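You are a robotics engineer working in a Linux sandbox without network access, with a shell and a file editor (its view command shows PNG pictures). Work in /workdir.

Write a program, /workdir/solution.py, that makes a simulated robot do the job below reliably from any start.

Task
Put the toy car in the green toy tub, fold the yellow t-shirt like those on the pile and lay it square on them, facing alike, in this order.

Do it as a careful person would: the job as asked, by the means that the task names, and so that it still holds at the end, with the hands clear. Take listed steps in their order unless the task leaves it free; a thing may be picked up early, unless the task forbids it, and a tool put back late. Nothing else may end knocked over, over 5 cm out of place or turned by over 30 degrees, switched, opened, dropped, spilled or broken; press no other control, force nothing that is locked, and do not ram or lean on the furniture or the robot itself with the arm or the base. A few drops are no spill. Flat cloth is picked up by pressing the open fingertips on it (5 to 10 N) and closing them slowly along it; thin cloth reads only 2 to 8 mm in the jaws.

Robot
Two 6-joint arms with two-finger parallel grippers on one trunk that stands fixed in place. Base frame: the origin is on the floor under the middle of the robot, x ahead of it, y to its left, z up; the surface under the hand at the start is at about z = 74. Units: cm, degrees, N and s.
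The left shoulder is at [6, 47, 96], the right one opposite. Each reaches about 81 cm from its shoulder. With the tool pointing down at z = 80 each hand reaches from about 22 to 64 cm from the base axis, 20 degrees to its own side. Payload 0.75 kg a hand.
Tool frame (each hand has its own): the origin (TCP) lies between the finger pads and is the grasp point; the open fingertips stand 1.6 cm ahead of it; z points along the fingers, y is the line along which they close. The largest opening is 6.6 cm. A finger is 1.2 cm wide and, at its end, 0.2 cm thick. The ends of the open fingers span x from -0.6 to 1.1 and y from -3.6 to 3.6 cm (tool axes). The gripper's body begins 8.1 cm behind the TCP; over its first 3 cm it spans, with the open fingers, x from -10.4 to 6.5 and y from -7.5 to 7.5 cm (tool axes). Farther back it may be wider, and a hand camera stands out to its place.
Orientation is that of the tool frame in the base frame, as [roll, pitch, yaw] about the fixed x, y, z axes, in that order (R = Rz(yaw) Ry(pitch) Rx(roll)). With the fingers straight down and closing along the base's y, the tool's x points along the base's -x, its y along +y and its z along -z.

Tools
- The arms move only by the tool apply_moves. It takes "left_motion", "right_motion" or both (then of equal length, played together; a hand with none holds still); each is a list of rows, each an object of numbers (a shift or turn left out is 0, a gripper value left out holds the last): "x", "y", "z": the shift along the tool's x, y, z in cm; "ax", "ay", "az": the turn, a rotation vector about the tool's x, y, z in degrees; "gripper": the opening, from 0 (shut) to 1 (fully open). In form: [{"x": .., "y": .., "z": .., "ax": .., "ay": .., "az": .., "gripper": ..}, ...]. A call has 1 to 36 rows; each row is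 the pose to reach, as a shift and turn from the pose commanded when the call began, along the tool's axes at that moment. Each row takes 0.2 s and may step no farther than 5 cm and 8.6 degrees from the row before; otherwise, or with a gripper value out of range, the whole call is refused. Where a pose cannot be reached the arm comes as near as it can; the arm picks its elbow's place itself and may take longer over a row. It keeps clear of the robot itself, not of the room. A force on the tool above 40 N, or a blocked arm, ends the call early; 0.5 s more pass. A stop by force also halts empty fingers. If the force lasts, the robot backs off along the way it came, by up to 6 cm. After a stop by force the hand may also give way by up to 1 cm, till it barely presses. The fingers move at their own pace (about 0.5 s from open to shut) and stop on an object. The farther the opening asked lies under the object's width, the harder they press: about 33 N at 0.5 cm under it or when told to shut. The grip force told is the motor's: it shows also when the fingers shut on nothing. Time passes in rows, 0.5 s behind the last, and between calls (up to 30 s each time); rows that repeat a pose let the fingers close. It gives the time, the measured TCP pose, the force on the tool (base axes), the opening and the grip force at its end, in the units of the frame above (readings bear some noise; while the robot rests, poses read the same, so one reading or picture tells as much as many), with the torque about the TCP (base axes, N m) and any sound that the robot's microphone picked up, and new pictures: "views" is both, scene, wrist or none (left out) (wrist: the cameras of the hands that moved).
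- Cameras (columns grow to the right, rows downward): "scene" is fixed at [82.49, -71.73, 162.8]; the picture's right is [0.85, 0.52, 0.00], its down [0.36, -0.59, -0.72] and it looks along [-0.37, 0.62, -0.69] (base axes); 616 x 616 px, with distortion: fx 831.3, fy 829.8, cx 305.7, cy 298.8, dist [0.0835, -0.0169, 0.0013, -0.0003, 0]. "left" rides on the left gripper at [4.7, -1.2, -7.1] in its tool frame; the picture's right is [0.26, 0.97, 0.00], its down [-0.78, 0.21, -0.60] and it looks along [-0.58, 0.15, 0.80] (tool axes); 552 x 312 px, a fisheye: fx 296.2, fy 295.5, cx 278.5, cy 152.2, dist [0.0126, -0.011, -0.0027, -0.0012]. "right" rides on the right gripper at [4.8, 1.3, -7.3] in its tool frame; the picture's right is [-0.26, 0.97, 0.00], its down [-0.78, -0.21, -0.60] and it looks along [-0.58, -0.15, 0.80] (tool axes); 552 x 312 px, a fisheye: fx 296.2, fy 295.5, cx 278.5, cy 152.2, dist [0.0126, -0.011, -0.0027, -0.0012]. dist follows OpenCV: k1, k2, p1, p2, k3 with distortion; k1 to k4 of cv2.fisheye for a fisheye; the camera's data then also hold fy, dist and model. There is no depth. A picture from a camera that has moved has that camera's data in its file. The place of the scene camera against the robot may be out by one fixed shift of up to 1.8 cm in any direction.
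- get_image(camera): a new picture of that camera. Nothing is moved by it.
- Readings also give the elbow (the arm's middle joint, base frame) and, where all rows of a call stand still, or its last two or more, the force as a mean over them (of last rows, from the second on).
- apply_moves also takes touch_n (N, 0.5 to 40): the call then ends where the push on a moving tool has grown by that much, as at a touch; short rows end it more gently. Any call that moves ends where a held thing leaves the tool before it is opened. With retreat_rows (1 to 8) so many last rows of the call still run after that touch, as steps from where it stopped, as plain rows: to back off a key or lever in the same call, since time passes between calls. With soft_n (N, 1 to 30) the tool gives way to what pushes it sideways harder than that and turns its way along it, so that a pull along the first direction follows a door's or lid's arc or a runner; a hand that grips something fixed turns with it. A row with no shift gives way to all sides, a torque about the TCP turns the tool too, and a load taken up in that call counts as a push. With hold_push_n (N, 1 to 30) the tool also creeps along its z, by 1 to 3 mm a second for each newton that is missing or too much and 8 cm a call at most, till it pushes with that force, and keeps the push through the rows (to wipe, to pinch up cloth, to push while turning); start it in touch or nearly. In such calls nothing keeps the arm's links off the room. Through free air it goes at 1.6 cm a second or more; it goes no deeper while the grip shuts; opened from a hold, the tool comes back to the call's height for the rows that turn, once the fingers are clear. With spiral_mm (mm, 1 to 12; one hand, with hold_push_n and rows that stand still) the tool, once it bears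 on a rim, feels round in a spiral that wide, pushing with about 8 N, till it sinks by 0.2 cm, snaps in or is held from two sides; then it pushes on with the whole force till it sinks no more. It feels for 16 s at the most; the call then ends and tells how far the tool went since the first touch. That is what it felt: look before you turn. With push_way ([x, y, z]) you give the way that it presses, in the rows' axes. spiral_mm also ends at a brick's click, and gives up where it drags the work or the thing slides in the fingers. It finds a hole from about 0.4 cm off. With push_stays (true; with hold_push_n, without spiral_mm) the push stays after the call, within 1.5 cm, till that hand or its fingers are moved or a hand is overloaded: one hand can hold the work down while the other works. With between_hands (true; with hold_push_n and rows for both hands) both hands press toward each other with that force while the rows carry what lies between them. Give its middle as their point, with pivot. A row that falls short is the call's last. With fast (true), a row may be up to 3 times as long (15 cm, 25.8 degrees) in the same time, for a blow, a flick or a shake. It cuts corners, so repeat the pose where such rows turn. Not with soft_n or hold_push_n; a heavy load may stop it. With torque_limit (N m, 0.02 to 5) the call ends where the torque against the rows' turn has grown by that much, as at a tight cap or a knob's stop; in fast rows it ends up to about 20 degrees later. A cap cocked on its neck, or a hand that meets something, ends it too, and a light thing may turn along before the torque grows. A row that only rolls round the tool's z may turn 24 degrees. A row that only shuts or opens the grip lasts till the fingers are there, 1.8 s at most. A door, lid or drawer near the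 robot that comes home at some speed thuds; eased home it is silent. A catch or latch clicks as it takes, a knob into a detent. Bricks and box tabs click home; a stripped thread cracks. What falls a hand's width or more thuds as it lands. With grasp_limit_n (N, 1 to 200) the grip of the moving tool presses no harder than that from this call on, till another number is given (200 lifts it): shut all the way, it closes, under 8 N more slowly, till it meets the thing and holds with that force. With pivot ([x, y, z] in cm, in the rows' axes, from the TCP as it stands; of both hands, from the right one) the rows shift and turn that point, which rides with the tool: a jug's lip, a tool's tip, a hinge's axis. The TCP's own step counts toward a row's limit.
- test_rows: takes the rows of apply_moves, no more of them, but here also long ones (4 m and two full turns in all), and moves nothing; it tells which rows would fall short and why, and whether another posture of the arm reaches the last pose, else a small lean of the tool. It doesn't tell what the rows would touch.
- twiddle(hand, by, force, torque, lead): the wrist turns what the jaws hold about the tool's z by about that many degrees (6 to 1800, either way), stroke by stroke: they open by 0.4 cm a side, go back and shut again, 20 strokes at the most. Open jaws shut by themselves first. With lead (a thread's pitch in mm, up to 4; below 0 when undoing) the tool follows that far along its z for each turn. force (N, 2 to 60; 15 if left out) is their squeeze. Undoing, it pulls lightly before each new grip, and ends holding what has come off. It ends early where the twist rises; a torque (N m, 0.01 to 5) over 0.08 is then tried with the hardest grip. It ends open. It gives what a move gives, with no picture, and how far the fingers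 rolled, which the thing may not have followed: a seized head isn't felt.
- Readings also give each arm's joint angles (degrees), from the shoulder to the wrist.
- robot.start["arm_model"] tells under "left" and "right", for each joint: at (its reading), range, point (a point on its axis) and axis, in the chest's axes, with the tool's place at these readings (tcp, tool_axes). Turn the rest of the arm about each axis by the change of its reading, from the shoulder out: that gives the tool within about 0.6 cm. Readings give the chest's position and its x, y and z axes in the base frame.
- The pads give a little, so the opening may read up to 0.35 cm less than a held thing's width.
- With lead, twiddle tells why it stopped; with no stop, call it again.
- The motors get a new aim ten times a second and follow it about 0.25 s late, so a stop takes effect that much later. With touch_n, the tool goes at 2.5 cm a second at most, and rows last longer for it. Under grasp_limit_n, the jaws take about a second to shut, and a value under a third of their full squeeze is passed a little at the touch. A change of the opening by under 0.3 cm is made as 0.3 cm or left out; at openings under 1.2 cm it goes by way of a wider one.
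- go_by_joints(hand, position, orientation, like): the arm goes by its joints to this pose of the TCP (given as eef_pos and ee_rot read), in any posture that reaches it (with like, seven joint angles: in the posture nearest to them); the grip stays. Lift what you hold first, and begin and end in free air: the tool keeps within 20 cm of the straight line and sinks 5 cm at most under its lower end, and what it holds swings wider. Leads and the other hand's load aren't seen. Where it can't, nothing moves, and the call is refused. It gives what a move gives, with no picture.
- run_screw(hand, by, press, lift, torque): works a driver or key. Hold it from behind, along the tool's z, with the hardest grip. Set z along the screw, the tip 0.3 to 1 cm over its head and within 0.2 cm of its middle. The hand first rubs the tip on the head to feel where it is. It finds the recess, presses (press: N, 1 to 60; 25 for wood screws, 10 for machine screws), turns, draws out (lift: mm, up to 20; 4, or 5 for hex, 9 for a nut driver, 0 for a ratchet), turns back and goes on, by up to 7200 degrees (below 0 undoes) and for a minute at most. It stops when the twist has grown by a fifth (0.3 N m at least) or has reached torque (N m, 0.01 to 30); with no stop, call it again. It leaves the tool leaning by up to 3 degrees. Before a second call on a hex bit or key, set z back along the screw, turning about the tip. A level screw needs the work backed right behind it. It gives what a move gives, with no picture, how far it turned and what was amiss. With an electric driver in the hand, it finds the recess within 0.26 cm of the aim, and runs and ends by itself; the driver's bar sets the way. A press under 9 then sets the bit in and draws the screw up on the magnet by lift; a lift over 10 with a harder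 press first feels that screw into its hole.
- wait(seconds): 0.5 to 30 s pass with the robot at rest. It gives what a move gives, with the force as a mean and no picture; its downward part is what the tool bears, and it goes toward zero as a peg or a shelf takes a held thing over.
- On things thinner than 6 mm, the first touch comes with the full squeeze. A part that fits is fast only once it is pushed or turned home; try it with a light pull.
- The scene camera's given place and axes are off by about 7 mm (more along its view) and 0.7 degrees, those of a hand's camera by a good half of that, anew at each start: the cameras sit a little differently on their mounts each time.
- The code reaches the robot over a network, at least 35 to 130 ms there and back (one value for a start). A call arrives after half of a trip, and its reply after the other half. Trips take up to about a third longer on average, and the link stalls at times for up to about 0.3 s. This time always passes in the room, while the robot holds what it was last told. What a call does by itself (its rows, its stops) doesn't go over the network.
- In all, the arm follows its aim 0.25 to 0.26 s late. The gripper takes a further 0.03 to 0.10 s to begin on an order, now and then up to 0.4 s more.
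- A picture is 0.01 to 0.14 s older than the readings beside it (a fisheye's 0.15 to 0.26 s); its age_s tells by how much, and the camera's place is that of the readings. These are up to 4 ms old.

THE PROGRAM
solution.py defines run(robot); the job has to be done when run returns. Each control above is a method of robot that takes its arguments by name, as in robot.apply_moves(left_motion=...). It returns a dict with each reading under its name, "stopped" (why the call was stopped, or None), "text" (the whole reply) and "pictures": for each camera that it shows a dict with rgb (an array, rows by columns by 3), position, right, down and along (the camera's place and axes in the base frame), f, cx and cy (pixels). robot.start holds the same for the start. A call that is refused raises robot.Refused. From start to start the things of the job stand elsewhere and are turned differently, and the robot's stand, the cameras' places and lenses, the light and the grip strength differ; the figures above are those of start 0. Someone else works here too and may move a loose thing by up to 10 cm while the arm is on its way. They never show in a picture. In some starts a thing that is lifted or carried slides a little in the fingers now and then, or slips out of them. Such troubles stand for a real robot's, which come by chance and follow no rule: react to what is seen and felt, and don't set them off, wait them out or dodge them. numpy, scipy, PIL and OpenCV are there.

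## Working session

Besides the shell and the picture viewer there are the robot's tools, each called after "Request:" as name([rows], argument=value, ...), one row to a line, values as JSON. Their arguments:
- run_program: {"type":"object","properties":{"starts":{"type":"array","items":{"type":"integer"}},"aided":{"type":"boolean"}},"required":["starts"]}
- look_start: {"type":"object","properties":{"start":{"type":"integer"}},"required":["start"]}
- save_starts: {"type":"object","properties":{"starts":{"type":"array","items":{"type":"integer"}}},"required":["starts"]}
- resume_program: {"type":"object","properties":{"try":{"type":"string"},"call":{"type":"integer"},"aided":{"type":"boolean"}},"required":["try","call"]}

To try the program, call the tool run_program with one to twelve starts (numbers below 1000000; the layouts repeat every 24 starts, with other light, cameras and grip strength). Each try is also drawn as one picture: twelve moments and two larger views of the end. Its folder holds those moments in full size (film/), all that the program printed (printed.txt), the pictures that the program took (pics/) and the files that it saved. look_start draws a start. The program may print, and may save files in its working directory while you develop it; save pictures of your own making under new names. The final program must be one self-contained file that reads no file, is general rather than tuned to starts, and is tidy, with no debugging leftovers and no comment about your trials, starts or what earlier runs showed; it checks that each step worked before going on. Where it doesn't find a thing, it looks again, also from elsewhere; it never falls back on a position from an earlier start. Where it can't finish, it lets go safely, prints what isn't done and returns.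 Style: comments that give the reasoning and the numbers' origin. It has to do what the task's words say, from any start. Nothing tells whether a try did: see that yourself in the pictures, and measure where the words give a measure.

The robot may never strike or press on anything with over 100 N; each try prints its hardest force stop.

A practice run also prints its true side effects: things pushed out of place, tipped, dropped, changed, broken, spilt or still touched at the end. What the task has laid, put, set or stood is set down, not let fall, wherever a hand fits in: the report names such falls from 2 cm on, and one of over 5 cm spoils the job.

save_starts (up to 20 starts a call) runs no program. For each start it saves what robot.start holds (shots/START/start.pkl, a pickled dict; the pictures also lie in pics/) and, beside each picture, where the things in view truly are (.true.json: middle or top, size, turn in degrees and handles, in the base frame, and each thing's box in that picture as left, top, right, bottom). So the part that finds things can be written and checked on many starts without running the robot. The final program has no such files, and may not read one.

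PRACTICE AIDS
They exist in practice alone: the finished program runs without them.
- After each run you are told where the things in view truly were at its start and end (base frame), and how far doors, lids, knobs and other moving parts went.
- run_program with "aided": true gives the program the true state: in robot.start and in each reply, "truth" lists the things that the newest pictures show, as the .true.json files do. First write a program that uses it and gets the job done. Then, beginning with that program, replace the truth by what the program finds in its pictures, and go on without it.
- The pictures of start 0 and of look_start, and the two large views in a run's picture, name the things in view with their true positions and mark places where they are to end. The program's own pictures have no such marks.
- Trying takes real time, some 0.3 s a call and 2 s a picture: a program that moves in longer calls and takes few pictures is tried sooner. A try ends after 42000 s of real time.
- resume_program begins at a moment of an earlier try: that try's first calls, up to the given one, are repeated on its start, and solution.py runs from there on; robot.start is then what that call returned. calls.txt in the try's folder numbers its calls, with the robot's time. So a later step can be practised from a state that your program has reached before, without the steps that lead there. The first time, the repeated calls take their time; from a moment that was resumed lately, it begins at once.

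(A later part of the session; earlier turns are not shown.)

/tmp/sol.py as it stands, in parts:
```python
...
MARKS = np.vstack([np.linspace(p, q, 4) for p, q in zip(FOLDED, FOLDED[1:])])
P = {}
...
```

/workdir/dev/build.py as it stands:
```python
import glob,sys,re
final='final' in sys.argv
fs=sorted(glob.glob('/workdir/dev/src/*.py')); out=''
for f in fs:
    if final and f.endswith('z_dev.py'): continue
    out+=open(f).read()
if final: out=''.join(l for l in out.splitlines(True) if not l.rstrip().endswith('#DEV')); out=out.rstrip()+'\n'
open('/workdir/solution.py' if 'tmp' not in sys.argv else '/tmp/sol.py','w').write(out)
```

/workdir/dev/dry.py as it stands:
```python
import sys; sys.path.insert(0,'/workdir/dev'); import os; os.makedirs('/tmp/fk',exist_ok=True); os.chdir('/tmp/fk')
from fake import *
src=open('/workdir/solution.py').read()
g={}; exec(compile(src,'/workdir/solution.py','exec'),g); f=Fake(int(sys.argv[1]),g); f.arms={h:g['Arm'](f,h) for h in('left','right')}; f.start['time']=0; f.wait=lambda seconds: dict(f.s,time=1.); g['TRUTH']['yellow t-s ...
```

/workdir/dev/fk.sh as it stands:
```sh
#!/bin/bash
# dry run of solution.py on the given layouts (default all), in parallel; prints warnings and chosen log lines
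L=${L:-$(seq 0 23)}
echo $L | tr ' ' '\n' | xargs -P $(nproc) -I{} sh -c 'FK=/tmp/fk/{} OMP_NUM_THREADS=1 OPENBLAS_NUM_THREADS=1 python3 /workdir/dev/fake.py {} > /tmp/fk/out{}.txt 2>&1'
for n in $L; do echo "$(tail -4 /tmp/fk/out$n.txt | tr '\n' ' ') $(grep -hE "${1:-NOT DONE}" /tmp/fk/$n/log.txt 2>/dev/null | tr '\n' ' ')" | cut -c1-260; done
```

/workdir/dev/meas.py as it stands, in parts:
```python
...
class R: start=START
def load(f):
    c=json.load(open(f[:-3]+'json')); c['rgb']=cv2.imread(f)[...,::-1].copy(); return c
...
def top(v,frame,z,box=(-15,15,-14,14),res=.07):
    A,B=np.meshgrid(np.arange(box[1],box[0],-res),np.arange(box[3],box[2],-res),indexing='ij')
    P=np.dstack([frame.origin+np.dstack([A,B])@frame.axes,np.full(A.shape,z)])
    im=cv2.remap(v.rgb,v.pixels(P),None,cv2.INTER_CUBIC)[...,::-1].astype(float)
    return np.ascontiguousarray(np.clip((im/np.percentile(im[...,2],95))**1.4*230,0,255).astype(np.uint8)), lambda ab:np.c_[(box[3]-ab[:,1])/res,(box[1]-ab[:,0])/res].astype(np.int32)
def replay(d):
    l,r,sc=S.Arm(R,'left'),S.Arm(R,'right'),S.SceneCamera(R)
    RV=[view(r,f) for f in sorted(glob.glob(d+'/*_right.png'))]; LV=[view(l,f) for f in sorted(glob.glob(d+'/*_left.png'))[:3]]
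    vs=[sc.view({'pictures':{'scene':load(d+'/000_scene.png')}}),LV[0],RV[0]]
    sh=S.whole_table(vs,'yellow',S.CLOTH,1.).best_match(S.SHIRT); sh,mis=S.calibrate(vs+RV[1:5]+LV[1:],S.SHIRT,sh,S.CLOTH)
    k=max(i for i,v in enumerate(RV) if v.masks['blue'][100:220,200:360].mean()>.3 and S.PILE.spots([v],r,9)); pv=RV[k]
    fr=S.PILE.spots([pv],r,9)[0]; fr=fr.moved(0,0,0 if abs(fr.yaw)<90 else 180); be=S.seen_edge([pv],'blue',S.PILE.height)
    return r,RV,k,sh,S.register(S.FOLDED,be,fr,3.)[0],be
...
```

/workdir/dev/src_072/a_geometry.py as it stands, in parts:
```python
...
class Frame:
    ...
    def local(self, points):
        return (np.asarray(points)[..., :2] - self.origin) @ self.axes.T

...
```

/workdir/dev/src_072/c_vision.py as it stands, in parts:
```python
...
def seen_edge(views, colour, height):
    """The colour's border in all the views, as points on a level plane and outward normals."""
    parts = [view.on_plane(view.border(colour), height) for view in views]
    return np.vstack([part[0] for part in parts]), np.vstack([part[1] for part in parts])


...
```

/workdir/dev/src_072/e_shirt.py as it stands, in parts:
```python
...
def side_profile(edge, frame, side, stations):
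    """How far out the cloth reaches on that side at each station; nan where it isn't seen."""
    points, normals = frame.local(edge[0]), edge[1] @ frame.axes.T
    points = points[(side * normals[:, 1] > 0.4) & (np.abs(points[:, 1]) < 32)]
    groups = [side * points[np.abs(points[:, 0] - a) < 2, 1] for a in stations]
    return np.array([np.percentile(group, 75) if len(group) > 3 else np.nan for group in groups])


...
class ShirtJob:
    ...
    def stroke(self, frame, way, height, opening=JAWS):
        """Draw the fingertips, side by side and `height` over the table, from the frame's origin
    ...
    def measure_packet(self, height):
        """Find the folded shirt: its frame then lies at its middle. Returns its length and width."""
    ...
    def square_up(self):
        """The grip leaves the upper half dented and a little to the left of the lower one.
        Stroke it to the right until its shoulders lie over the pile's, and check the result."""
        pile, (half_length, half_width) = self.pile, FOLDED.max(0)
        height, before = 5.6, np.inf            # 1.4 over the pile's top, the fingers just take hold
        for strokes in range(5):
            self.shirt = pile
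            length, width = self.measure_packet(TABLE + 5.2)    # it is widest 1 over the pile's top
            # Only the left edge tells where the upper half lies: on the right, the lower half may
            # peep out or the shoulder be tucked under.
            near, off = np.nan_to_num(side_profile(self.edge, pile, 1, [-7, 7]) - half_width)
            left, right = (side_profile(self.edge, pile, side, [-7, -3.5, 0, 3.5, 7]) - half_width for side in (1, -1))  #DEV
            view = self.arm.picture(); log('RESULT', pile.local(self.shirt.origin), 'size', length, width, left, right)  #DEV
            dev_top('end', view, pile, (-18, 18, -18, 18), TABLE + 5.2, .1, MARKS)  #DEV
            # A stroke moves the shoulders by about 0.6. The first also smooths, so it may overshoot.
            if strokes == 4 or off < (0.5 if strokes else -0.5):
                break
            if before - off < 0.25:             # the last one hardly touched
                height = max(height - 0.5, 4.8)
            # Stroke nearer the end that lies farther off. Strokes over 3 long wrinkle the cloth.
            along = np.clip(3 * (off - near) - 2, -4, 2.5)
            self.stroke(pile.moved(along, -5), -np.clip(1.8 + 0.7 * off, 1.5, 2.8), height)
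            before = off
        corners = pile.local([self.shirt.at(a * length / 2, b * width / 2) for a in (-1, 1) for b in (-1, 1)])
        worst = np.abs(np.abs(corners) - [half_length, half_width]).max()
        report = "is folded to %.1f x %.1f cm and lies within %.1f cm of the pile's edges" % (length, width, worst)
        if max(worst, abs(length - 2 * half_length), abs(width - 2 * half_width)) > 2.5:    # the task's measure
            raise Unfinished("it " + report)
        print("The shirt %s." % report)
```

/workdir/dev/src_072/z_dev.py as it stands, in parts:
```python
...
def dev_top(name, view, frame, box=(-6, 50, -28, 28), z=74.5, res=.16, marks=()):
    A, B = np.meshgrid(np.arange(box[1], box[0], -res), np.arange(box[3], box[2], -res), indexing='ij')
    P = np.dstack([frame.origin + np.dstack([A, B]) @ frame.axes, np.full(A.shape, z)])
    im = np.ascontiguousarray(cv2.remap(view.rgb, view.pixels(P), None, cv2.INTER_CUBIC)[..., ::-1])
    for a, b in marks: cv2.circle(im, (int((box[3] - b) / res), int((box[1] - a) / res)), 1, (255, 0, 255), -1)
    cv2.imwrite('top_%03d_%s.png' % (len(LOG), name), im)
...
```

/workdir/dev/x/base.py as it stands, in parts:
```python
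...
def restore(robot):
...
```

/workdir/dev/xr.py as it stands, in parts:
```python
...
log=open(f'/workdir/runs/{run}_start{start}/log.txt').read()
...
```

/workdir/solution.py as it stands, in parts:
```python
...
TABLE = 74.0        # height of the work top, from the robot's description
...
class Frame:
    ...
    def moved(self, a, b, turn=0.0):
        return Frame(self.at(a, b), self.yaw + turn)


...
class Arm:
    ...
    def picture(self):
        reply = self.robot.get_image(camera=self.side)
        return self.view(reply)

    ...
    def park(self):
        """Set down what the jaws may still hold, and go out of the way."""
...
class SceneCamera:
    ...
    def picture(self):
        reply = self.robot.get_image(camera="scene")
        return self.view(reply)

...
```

View /workdir/dev/s.jpg

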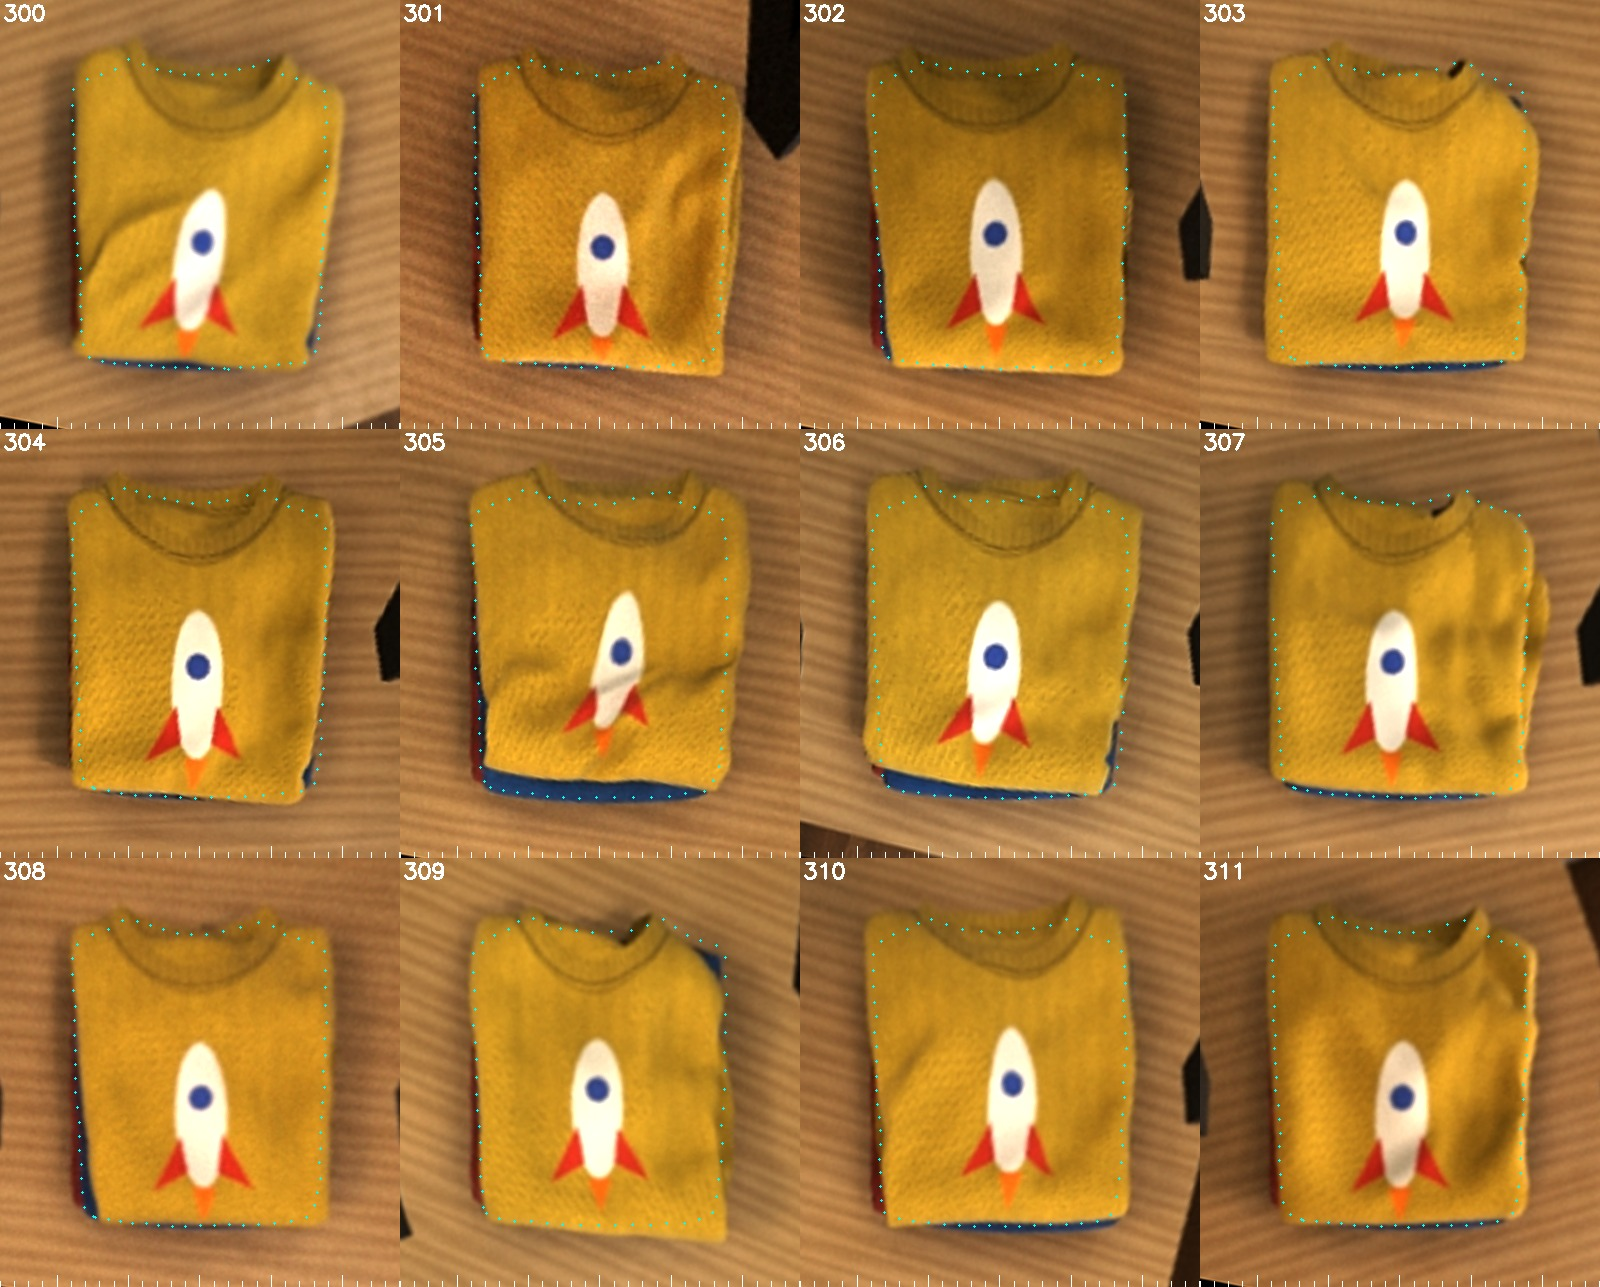

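View /workdir/runs/073_start307/film.png

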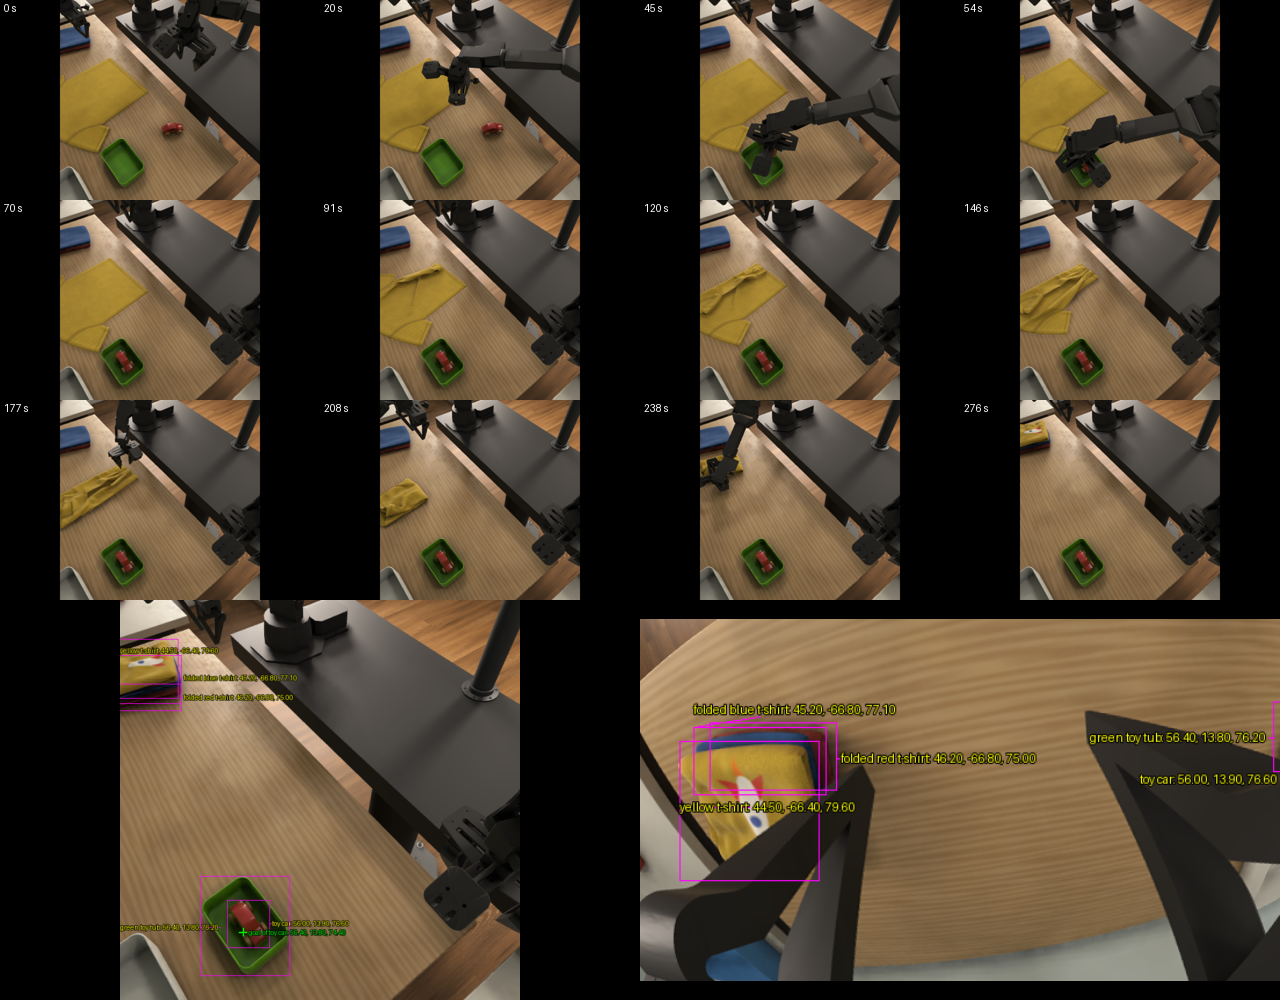

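```bash
cd /workdir && head -14 dev/meas.py | cut -c1-220; cat > dev/ms.py <<'E'
import sys; sys.path.insert(0,'/workdir/dev')
from meas import *
rows=[]
for name in sys.argv[1:]:
    d=glob.glob(f'/workdir/keep/*_start{name}')[0]
    r,RV,k,sh,pile,be=replay(d); T=[]; out=[]
    for v in RV[k+1:]:
        e=S.seen_edge([v],'yellow',79.2); P=pile.local(e[0]); P=P[np.abs(P).max(1)<40]
        if abs(np.median(P[:,1]))>9: continue
        near,off=S.side_profile(e,pile,1,[-7,7])-8.95; rn,rm,rf=S.side_profile(e,pile,-1,[-7,1,7])-8.95
        out.append('L(%.1f %.1f) R(%.1f %.1f %.1f)'%(near,off,rn,rm,rf))
        im,px=top(v,pile,79.2); B=pile.local(be[0]); B=B[np.abs(B).max(1)<14]
        for p in px(B[::6]): cv2.circle(im,tuple(map(int,p)),1,(255,255,0),-1)
        cv2.putText(im,name,(3,20),0,.7,(255,255,255),2); T.append(cv2.resize(im,None,fx=.62,fy=.62,interpolation=cv2.INTER_AREA))
    print(name,' | '.join(out))
    if len(T)>2: rows.append(np.hstack(T+[T[0]*0]*(5-len(T))))
cv2.imwrite('/workdir/dev/s.jpg',np.vstack(rows),[1,90])
E
python3 dev/ms.py $(seq 288 311)
```

```text
"""Replays the calibration on a final-build run's pictures and measures the laid shirt in the pile's frame."""
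import cv2,glob,json,sys,os,pickle,importlib.util,numpy as np
sp=importlib.util.spec_from_file_location('S','/workdir/dev/final_060.py'); S=importlib.util.module_from_spec(sp); sp.loader.exec_module(S)
from scipy.spatial.transform import Rotation
START=pickle.load(open(sorted(glob.glob('/workdir/shots/*/start.pkl'))[0],'rb'))
class R: start=START
def load(f):
    c=json.load(open(f[:-3]+'json')); c['rgb']=cv2.imread(f)[...,::-1].copy(); return c
def mount(arm):
    tip,ax=arm.reading(); p=START['pictures'][arm.side]
    return ax.T@(np.array(p['position'])-tip), np.array([p[k] for k in('right','down','along')])@ax
def view(arm,f):
    c=load(f); lens,M=mount(arm); C=np.array([c[k] for k in('right','down','along')]); ax=Rotation.from_matrix(C.T@M).as_matrix()
    v=S.View(c,arm,arm.gain((np.array(c['position'])-ax@lens,ax),np.array(c['position']))); v.rgb=c['rgb']; v.n=int(os.path.basename(f)[:3]); return v
288 L(1.0 1.2) R(-1.6 -1.0 -0.8) | L(0.5 0.5) R(-1.1 -0.4 0.3)
289 L(0.3 0.8) R(-0.7 0.0 -0.5) | L(-0.3 0.1) R(-0.2 0.3 0.5)
290 L(-0.3 -0.1) R(-1.5 -0.0 0.1) | L(-0.4 -0.7) R(-1.2 0.1 0.5)
291 L(-0.7 0.3) R(-0.1 0.7 0.4) | L(-1.0 -0.6) R(0.2 0.8 0.9)
292 L(0.6 0.6) R(-1.3 -0.4 -0.0) | L(-0.0 -0.0) R(-0.2 0.3 0.7)
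293 L(-0.9 0.1) R(-0.1 1.2 0.2) | L(-1.0 -0.4) R(-0.1 1.3 0.7)
294 L(0.3 1.3) R(-0.2 0.6 0.9) | L(0.1 1.2) R(-0.0 0.8 1.3) | L(-0.3 0.7) R(0.2 1.1 1.6) | L(-1.1 0.1) R(0.0 1.2 2.0)
295 L(-1.3 0.9) R(-0.1 0.7 -0.4) | L(-1.6 0.3) R(-0.2 0.7 0.0)
296 L(-0.4 -0.1) R(-0.5 -0.0 -0.2) | L(-0.9 -0.8) R(-0.3 0.1 0.4)
297 L(0.0 0.9) R(-0.7 -0.9 -0.4) | L(-0.7 -0.4) R(0.0 0.2 0.7)
298 L(-1.2 0.2) R(0.1 1.6 -0.4) | L(-1.4 -0.7) R(0.2 1.7 0.8)
299 L(1.2 1.3) R(-1.3 0.4 -0.1) | L(1.1 1.2) R(-1.3 0.6 0.0) | L(0.9 1.0) R(-1.1 0.7 0.2) | L(0.6 0.5) R(-1.2 0.8 0.6) | L(0.6 0.5) R(-1.0 0.7 0.5)
300 L(0.5 1.4) R(-2.1 -1.0 -0.3) | L(0.1 0.6) R(-1.8 -0.5 0.2) | L(-0.2 -0.3) R(-1.2 0.3 0.8)
301 L(-0.2 0.3) R(-0.6 0.5 0.2) | L(-0.5 -0.6) R(-0.5 0.7 0.7)
302 L(-0.4 0.8) R(-0.5 -0.5 -1.5) | L(-1.1 0.3) R(-0.4 0.1 -0.3)
303 L(1.0 1.1) R(-0.7 -0.4 -1.5) | L(0.6 0.2) R(-0.2 0.5 -0.1)
304 L(0.7 0.9) R(-2.0 -0.6 -0.4) | L(0.2 0.2) R(-1.0 -0.2 0.3)
305 L(0.6 2.1) R(-0.2 -0.1 -0.7) | L(0.2 1.7) R(-0.0 0.3 0.0) | L(0.1 1.7) R(-0.0 0.4 0.1) | L(-0.4 1.0) R(0.0 0.7 1.0) | L(-1.1 0.0) R(0.1 1.0 1.3)
306 L(0.8 1.1) R(-1.2 -0.3 -0.1) | L(0.5 0.3) R(-1.4 0.1 0.7)
307 L(0.3 0.5) R(-0.2 1.2 -0.4) | L(0.2 0.0) R(-0.2 1.3 0.2)
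308 L(-1.1 0.7) R(-0.3 0.1 -0.6) | L(-1.4 -0.0) R(-0.1 0.3 0.2)
309 L(-0.4 0.2) R(-0.2 -0.2 -1.4) | L(-0.5 0.1) R(0.2 -0.1 -0.9)
310 L(0.2 1.6) R(-0.5 -0.9 -1.1) | L(-0.2 1.3) R(-0.1 -0.3 -0.9) | L(-0.2 1.2) R(-0.1 -0.3 -0.8) | L(-0.4 0.5) R(0.0 0.3 -0.3) | L(-0.4 0.4) R(0.0 0.4 -0.1)
311 L(0.0 0.9) R(-0.5 -0.2 -0.9) | L(-0.2 0.3) R(-0.2 0.1 0.1)
```

View /workdir/dev/s.jpg

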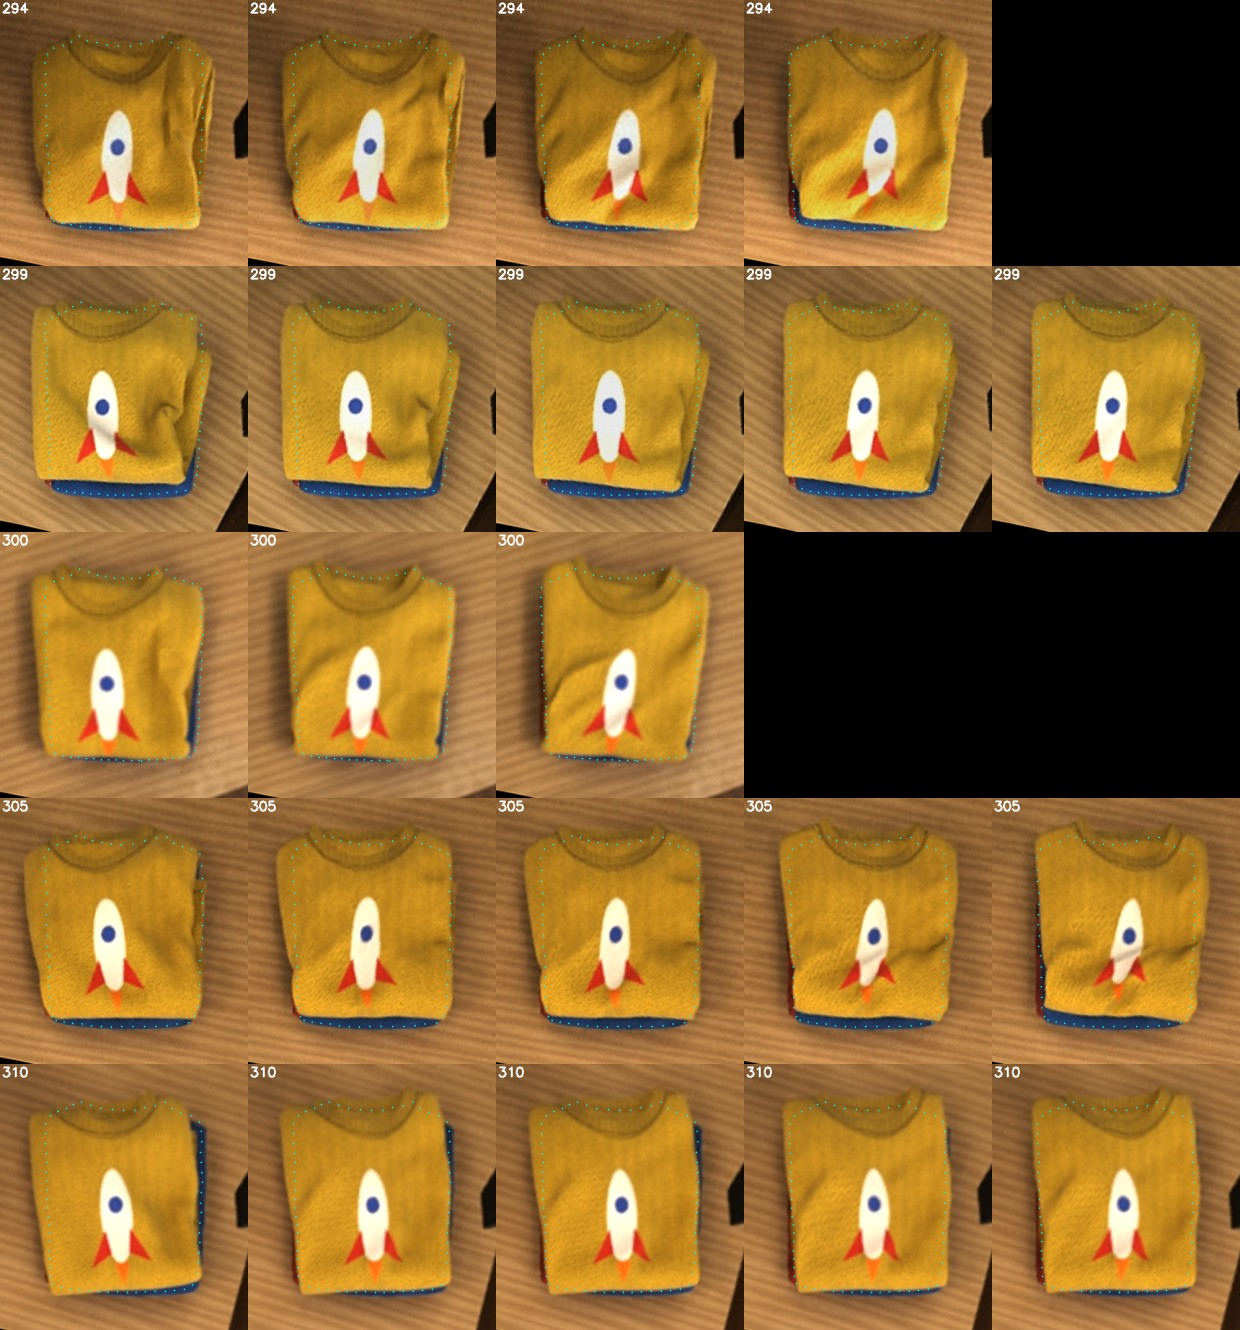

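```bash
cd /workdir && python3 - <<'E'
p='dev/src/e_shirt.py'; s=open(p).read()
old=s[s.index("            # Only the left edge tells"):s.index("            left, right = (side_profile")]
s=s.replace(old,'''            # The left edge tells best where the upper half lies: on the right, the lower half may
            # peep out or the shoulder be tucked under.
            near, off = np.nan_to_num(side_profile(self.edge, pile, 1, [-7, 7]) - half_width)
            overhang = np.nanmax([0, *side_profile(self.edge, pile, -1, [7]) - half_width])
''')
s=s.replace('''            # A stroke moves the shoulders by about 0.6. The first also smooths, so it may overshoot.
            if strokes == 4 or off < (0.5 if strokes else -0.5):
''','''            # A stroke moves the shoulders by about 0.7. The first also smooths, so it may overshoot;
            # once they stand out alike on both sides, more strokes would only shear the cloth.
            if strokes == 4 or off < (overhang + 0.7 if strokes else -0.5):
''')
open(p,'w').write(s)
open('dev/xr2.py','w').write('''"""xr2.py run start exp V : as xr.py, for the end of a final-build try (state from its pictures)"""
import sys,glob,pickle,base64,os
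sys.path.insert(0,'/workdir/dev'); import meas
run,start,exp,V=sys.argv[1:5]
first=pickle.load(open(f'/workdir/shots/{int(start)%24}/start.pkl','rb'))
first={k:v for k,v in first.items() if k!='pictures'}|{'pictures':{c:{'position':list(map(float,p['position']))} for c,p in first['pictures'].items()}}
r,RV,k,sh,pile,be=meas.replay(f'/workdir/keep/{run}_start{start}'); p=[*map(float,pile.origin),float(pile.yaw)]
st=dict(first=first,fault=dict(right=list(map(float,r.fault)),left=[0]*15),size=None,pile=p,shirt=p); print(p)
src=''.join(open(f).read() for f in sorted(glob.glob('/workdir/dev/src/*.py')))+'\\nV = '+V+'\\nSTATE = %r\\n'%(base64.b64encode(pickle.dumps(st,2)))+open('/workdir/dev/x/base.py').read()+open('/workdir/dev/x/'+exp+'.py').read()
compile(src,'s','exec'); open('/workdir/solution.py','w').write(src)
os.system(f'python3 /workdir/dev/dry.py {int(start)%24}')
''')
open('dev/x/t1.py','w').write('''
def see():
    pile = job.shirt = job.pile; job.measure_packet(TABLE + 5.2)
    log('PROF', *[(side_profile(job.edge, pile, s, np.arange(-8, 9, 2.)) - 8.95).round(1).tolist() for s in (1, -1)])
    dev_top('end', right.picture(), pile, (-15, 15, -14, 14), TABLE + 5.2, .08, MARKS)
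def run(robot):
    restore(robot); see()
    for end in P['ends']:
        job.stroke(job.pile.moved(P['a'], -13), 13 - end, P['z'], P['o']); see()
    right.park()
''')
E
tail -8 runs/072_start298/calls.txt | cut -c1-150; python3 dev/xr2.py 072 298 t1 "dict(a=0.5,z=3.2,o=3.0,ends=[9.6,8.6])" | tail -4
```

```text
148 281.5 s apply_moves
149 282.9 s apply_moves
150 284.1 s apply_moves
151 285.5 s apply_moves
152 289.3 s apply_moves
153 289.4 s get_image
154 292.0 s apply_moves
155 293.0 s apply_moves
[45.990263204161835, -66.48806965003396, -4.472003991639241]Traceback (most recent call last):
  File "/workdir/dev/dry.py", line 4, in <module>
    g={}; exec(compile(src,'/workdir/solution.py','exec'),g); f=Fake(int(sys.argv[1]),g); f.arms={h:g['Arm'](f,h) for h in('left','right')}; f.start['time']=0; f.wait=lambda seconds: dict(f.s,time=1.); g['TRUTH']['yellow t-shirt']=dict(top_z=0,centre=[0,0,0],neck=[0,0,0],own_corners=[[0,0,0]],corners=[[0,0,0]]); g['run'](f); print('dry',round(f.t))
                                                                                                                                                                                                                                                                                                                          ~~~~~~~~^^^
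  File "/workdir/solution.py", line 1447, in run
    restore(robot); see()
                    ~~~^^
  File "/workdir/solution.py", line 1443, in see
    pile = job.shirt = job.pile; job.measure_packet(TABLE + 5.2)
                                 ~~~~~~~~~~~~~~~~~~^^^^^^^^^^^^^
  File "/workdir/solution.py", line 1168, in measure_packet
    raise Unfinished("the folded shirt was lost from sight")
Unfinished: the folded shirt was lost from sight
```

```bash
cd /workdir && python3 - <<'E'
p='dev/x/t1.py'; s=open(p).read()
s=s.replace("pile = job.shirt = job.pile; job.measure_packet(TABLE + 5.2)\n","pile = job.shirt = job.pile\n    try: job.measure_packet(TABLE + 5.2)\n    except Unfinished as e: return print(e)\n")
open(p,'w').write(s)
E
python3 dev/xr2.py 072 298 t1 "dict(a=0.5,z=3.2,o=3.0,ends=[9.6,8.6])" | tail -5
```

```text
the folded shirt was lost from sight
the folded shirt was lost from sight
the folded shirt was lost from sight
dry 33
[45.990263204161835, -66.48806965003396, -4.472003991639241]
```

Request:
resume_program(try="072_start298", call=153, aided=true)

```text
start 298: the program ran to its end; ended at 322 s after 21 calls; force stops 0; side effects: none; picture: runs/074_start298/film.png
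truly, at the start (base frame, cm): toy car middle [38.5, 15.1, 76.2], turned -146.0 degrees; toy tub top [54.1, 12.3, 74.4], turned -96.0 degrees; yellow t-shirt middle [59.9, -24.9, 74.2], its own corners (two of the hem, then the upper outer ends) [[38.7, -44.0, 74.2], [35.1, -10.9, 74.2], [68.6, 1.4, 74.3], [74.1, -48.7, 74.3]], the middle of its top edge [80.1, -22.7, 74.2], 100% lying open; green toy tub middle [54.1, 12.3, 76.2], turned -96.0 degrees
truly, at the end (base frame, cm): toy car middle [53.6, 12.5, 76.6], turned -96.0 degrees; toy tub top [54.1, 12.3, 74.4], turned -96.0 degrees; yellow t-shirt middle [45.2, -67.2, 79.7], its own corners (two of the hem, then the upper outer ends) [[55.6, -67.4, 78.5], [53.1, -72.4, 78.4], [49.7, -63.5, 79.6], [50.6, -70.5, 80.1]], the middle of its top edge [56.4, -67.0, 78.5], 25% lying open; folded blue t-shirt middle [46.7, -66.3, 77.1], turned -94.0 degrees; folded red t-shirt middle [47.7, -67.0, 75.0], turned -98.0 degrees; green toy tub middle [54.1, 12.3, 76.2], turned -96.0 degrees
```

```bash
cd /workdir && cat > dev/te.py <<'E'
import cv2,glob,sys,numpy as np
rows=[]
for r in sys.argv[1:]:
    d=glob.glob(f'/workdir/runs/{r}_*')[0]; rows.append(np.hstack([cv2.imread(f) for f in sorted(glob.glob(d+'/top_*_end.png'))]))
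    print(''.join(l for l in open(d+'/log.txt') if l.startswith(('VARIANT','PROF','STROKE'))))
w=max(r.shape[1] for r in rows); cv2.imwrite('/workdir/dev/s.jpg',np.vstack([np.pad(r,((0,0),(0,w-r.shape[1]),(0,0))) for r in rows]),[1,92])
E
python3 dev/te.py 074; grep stroke runs/074_start298/log.txt | cut -c1-110
```

```text
VARIANT {'a': 0.5, 'z': 3.2, 'o': 3.0, 'ends': [9.6, 8.6]}
PROF [-1.5, -1.4, -1.3, -1.3, -1.2, nan, nan, nan, -0.7] [0.2, 0.6, 1.2, 1.7, 1.7, 1.6, 1.1, 0.9, 0.2]
STROKE 0.5 3.4 2.9 4.11
PROF [-1.5, -1.4, -1.3, -1.3, -1.2, nan, nan, nan, -0.6] [0.2, 0.5, 1.0, 1.2, 1.5, 1.4, 0.7, 0.5, 0.2]
STROKE 0.5 4.4 2.9 4.16
PROF [-0.7, -0.7, -0.7, -0.5, -0.5, -0.4, nan, 0.1, 0.2] [-0.3, -0.0, 0.3, 0.5, 0.8, 0.8, -0.1, -0.3, -0.6]

4 stroke<run r 295.5 [ 45.5 -80.7  81.8] err [0.7 0.2 1. ] F [-3.7, 4.7, 2.4] op 2.97 0.1  
5 stroke<run r 296.7 [ 45.5 -80.7  79.3] err [ 1.  -0.1  1.3] F [0.8, 0.1, 2.3] op 2.97 0.1  
6 stroke<run r 298.1 [ 45.5 -80.7  77. ] err [ 1.  -0.   1.3] F [1.2, -0.4, 2.6] op 2.97 0.0  
7 stroke<run r 299.7 [ 45.8 -77.3  77. ] err [ 0.4 -0.3  0. ] F [10.5, -9.7, -3.6] op 2.97 0.1  
8 stroke<run r 301.1 [ 45.8 -77.3  82.8] err [-0.1  0.2 -0.4] F [-0.8, 0.2, -6.0] op 2.97 0.1  
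12 stroke<run r 309.2 [ 45.5 -80.7  81.8] err [0.8 0.1 1.2] F [-0.9, 1.6, 2.8] op 2.97 0.1  
13 stroke<run r 310.4 [ 45.5 -80.7  79.3] err [0.9 0.  1.3] F [2.8, -0.1, 2.8] op 2.97 0.0  
14 stroke<run r 311.8 [ 45.5 -80.7  77. ] err [ 1.  -0.   1.4] F [2.1, 0.1, 3.9] op 2.97 0.2  
15 stroke<run r 313.6 [ 45.8 -76.3  77. ] err [ 0.3 -0.5  0.1] F [8.5, -9.1, -3.8] op 2.97 0.4  
16 stroke<run r 314.9 [ 45.9 -76.3  82.8] err [-0.1  0.3 -0.5] F [-1.0, -0.7, -4.8] op 2.97 0.1  
```

View /workdir/dev/s.jpg

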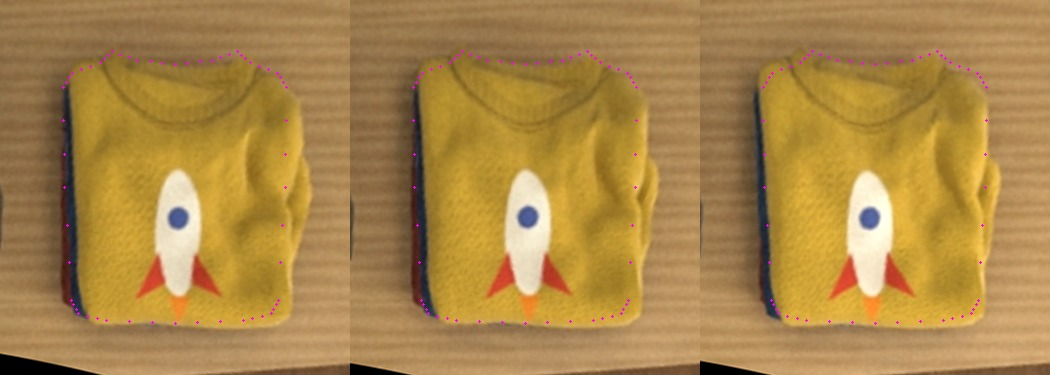

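```bash
cd /workdir && python3 dev/xr2.py 072 298 t1 "dict(a=0.5,z=4.3,o=3.0,ends=[8.8,8.0])" | tail -2
```

```text
dry 33
[45.990263204161835, -66.48806965003396, -4.472003991639241]
```

Request:
resume_program(try="072_start298", call=153, aided=true)

```text
start 298: the program ran to its end; ended at 322 s after 21 calls; force stops 0; side effects: none; picture: runs/075_start298/film.png
truly, at the start (base frame, cm): toy car middle [38.5, 15.1, 76.2], turned -146.0 degrees; toy tub top [54.1, 12.3, 74.4], turned -96.0 degrees; yellow t-shirt middle [59.9, -24.9, 74.2], its own corners (two of the hem, then the upper outer ends) [[38.7, -44.0, 74.2], [35.1, -10.9, 74.2], [68.6, 1.4, 74.3], [74.1, -48.7, 74.3]], the middle of its top edge [80.1, -22.7, 74.2], 100% lying open; green toy tub middle [54.1, 12.3, 76.2], turned -96.0 degrees
truly, at the end (base frame, cm): toy car middle [53.6, 12.5, 76.6], turned -96.0 degrees; toy tub top [54.1, 12.3, 74.4], turned -96.0 degrees; yellow t-shirt middle [45.2, -67.6, 79.7], its own corners (two of the hem, then the upper outer ends) [[55.6, -67.6, 78.5], [53.1, -72.7, 78.3], [49.7, -63.8, 79.6], [50.7, -70.7, 80.1]], the middle of its top edge [56.4, -67.2, 78.5], 25% lying open; folded blue t-shirt middle [46.7, -66.6, 77.1], turned -94.0 degrees; folded red t-shirt middle [47.8, -67.0, 75.0], turned -98.0 degrees; green toy tub middle [54.1, 12.3, 76.2], turned -96.0 degrees
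```

```bash
cd /workdir && python3 dev/te.py 075; python3 dev/build.py final && awk 'length>120' solution.py; grep -n "DEV\|dev_" solution.py; diff solution.py dev/final_072.py; mkdir -p /tmp/fk; L="0 6 17" dev/fk.sh
```

```text
VARIANT {'a': 0.5, 'z': 4.3, 'o': 3.0, 'ends': [8.8, 8.0]}
PROF [-1.4, -1.3, -1.3, -1.3, -1.2, nan, nan, -0.7, -0.7] [0.2, 0.6, 1.2, 1.7, 1.7, 1.6, 1.1, 0.9, 0.2]
STROKE 0.5 4.2 4.0 5.2
PROF [-1.5, -1.3, -1.3, -1.2, -1.1, nan, nan, nan, -0.5] [0.2, 0.5, 1.0, 1.1, 1.3, 1.3, 0.5, 0.4, -0.2]
STROKE 0.5 5.0 4.0 5.22
PROF [-1.2, -1.2, -1.1, -0.9, -0.8, nan, nan, -0.1, -0.1] [0.1, 0.3, 0.6, 0.5, 0.9, 0.9, -0.0, -0.2, -0.8]

1235c1235
<             # The left edge tells best where the upper half lies: on the right, the lower half may
---
>             # Only the left edge tells where the upper half lies: on the right, the lower half may
1238,1241c1238,1239
<             overhang = np.nanmax([0, *side_profile(self.edge, pile, -1, [7]) - half_width])
<             # A stroke moves the shoulders by about 0.7. The first also smooths, so it may overshoot;
<             # once they stand out alike on both sides, more strokes would only shear the cloth.
<             if strokes == 4 or off < (overhang + 0.7 if strokes else -0.5):
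---
>             # A stroke moves the shoulders by about 0.6. The first also smooths, so it may overshoot.
>             if strokes == 4 or off < (0.5 if strokes else -0.5):
The shirt is folded to 21.7 x 18.0 cm and lies within 0.1 cm of the pile's edges. 0 t 240 stage 6  
The shirt is folded to 21.6 x 18.0 cm and lies within 0.1 cm of the pile's edges. 6 t 257 stage 6  
The shirt is folded to 21.6 x 18.0 cm and lies within 0.2 cm of the pile's edges. 17 t 255 stage 6  
```

```bash
cd /workdir && cp solution.py dev/final_076.py && rm -rf dev/src_076 && cp -r dev/src dev/src_076
```

```text
(no output)
```

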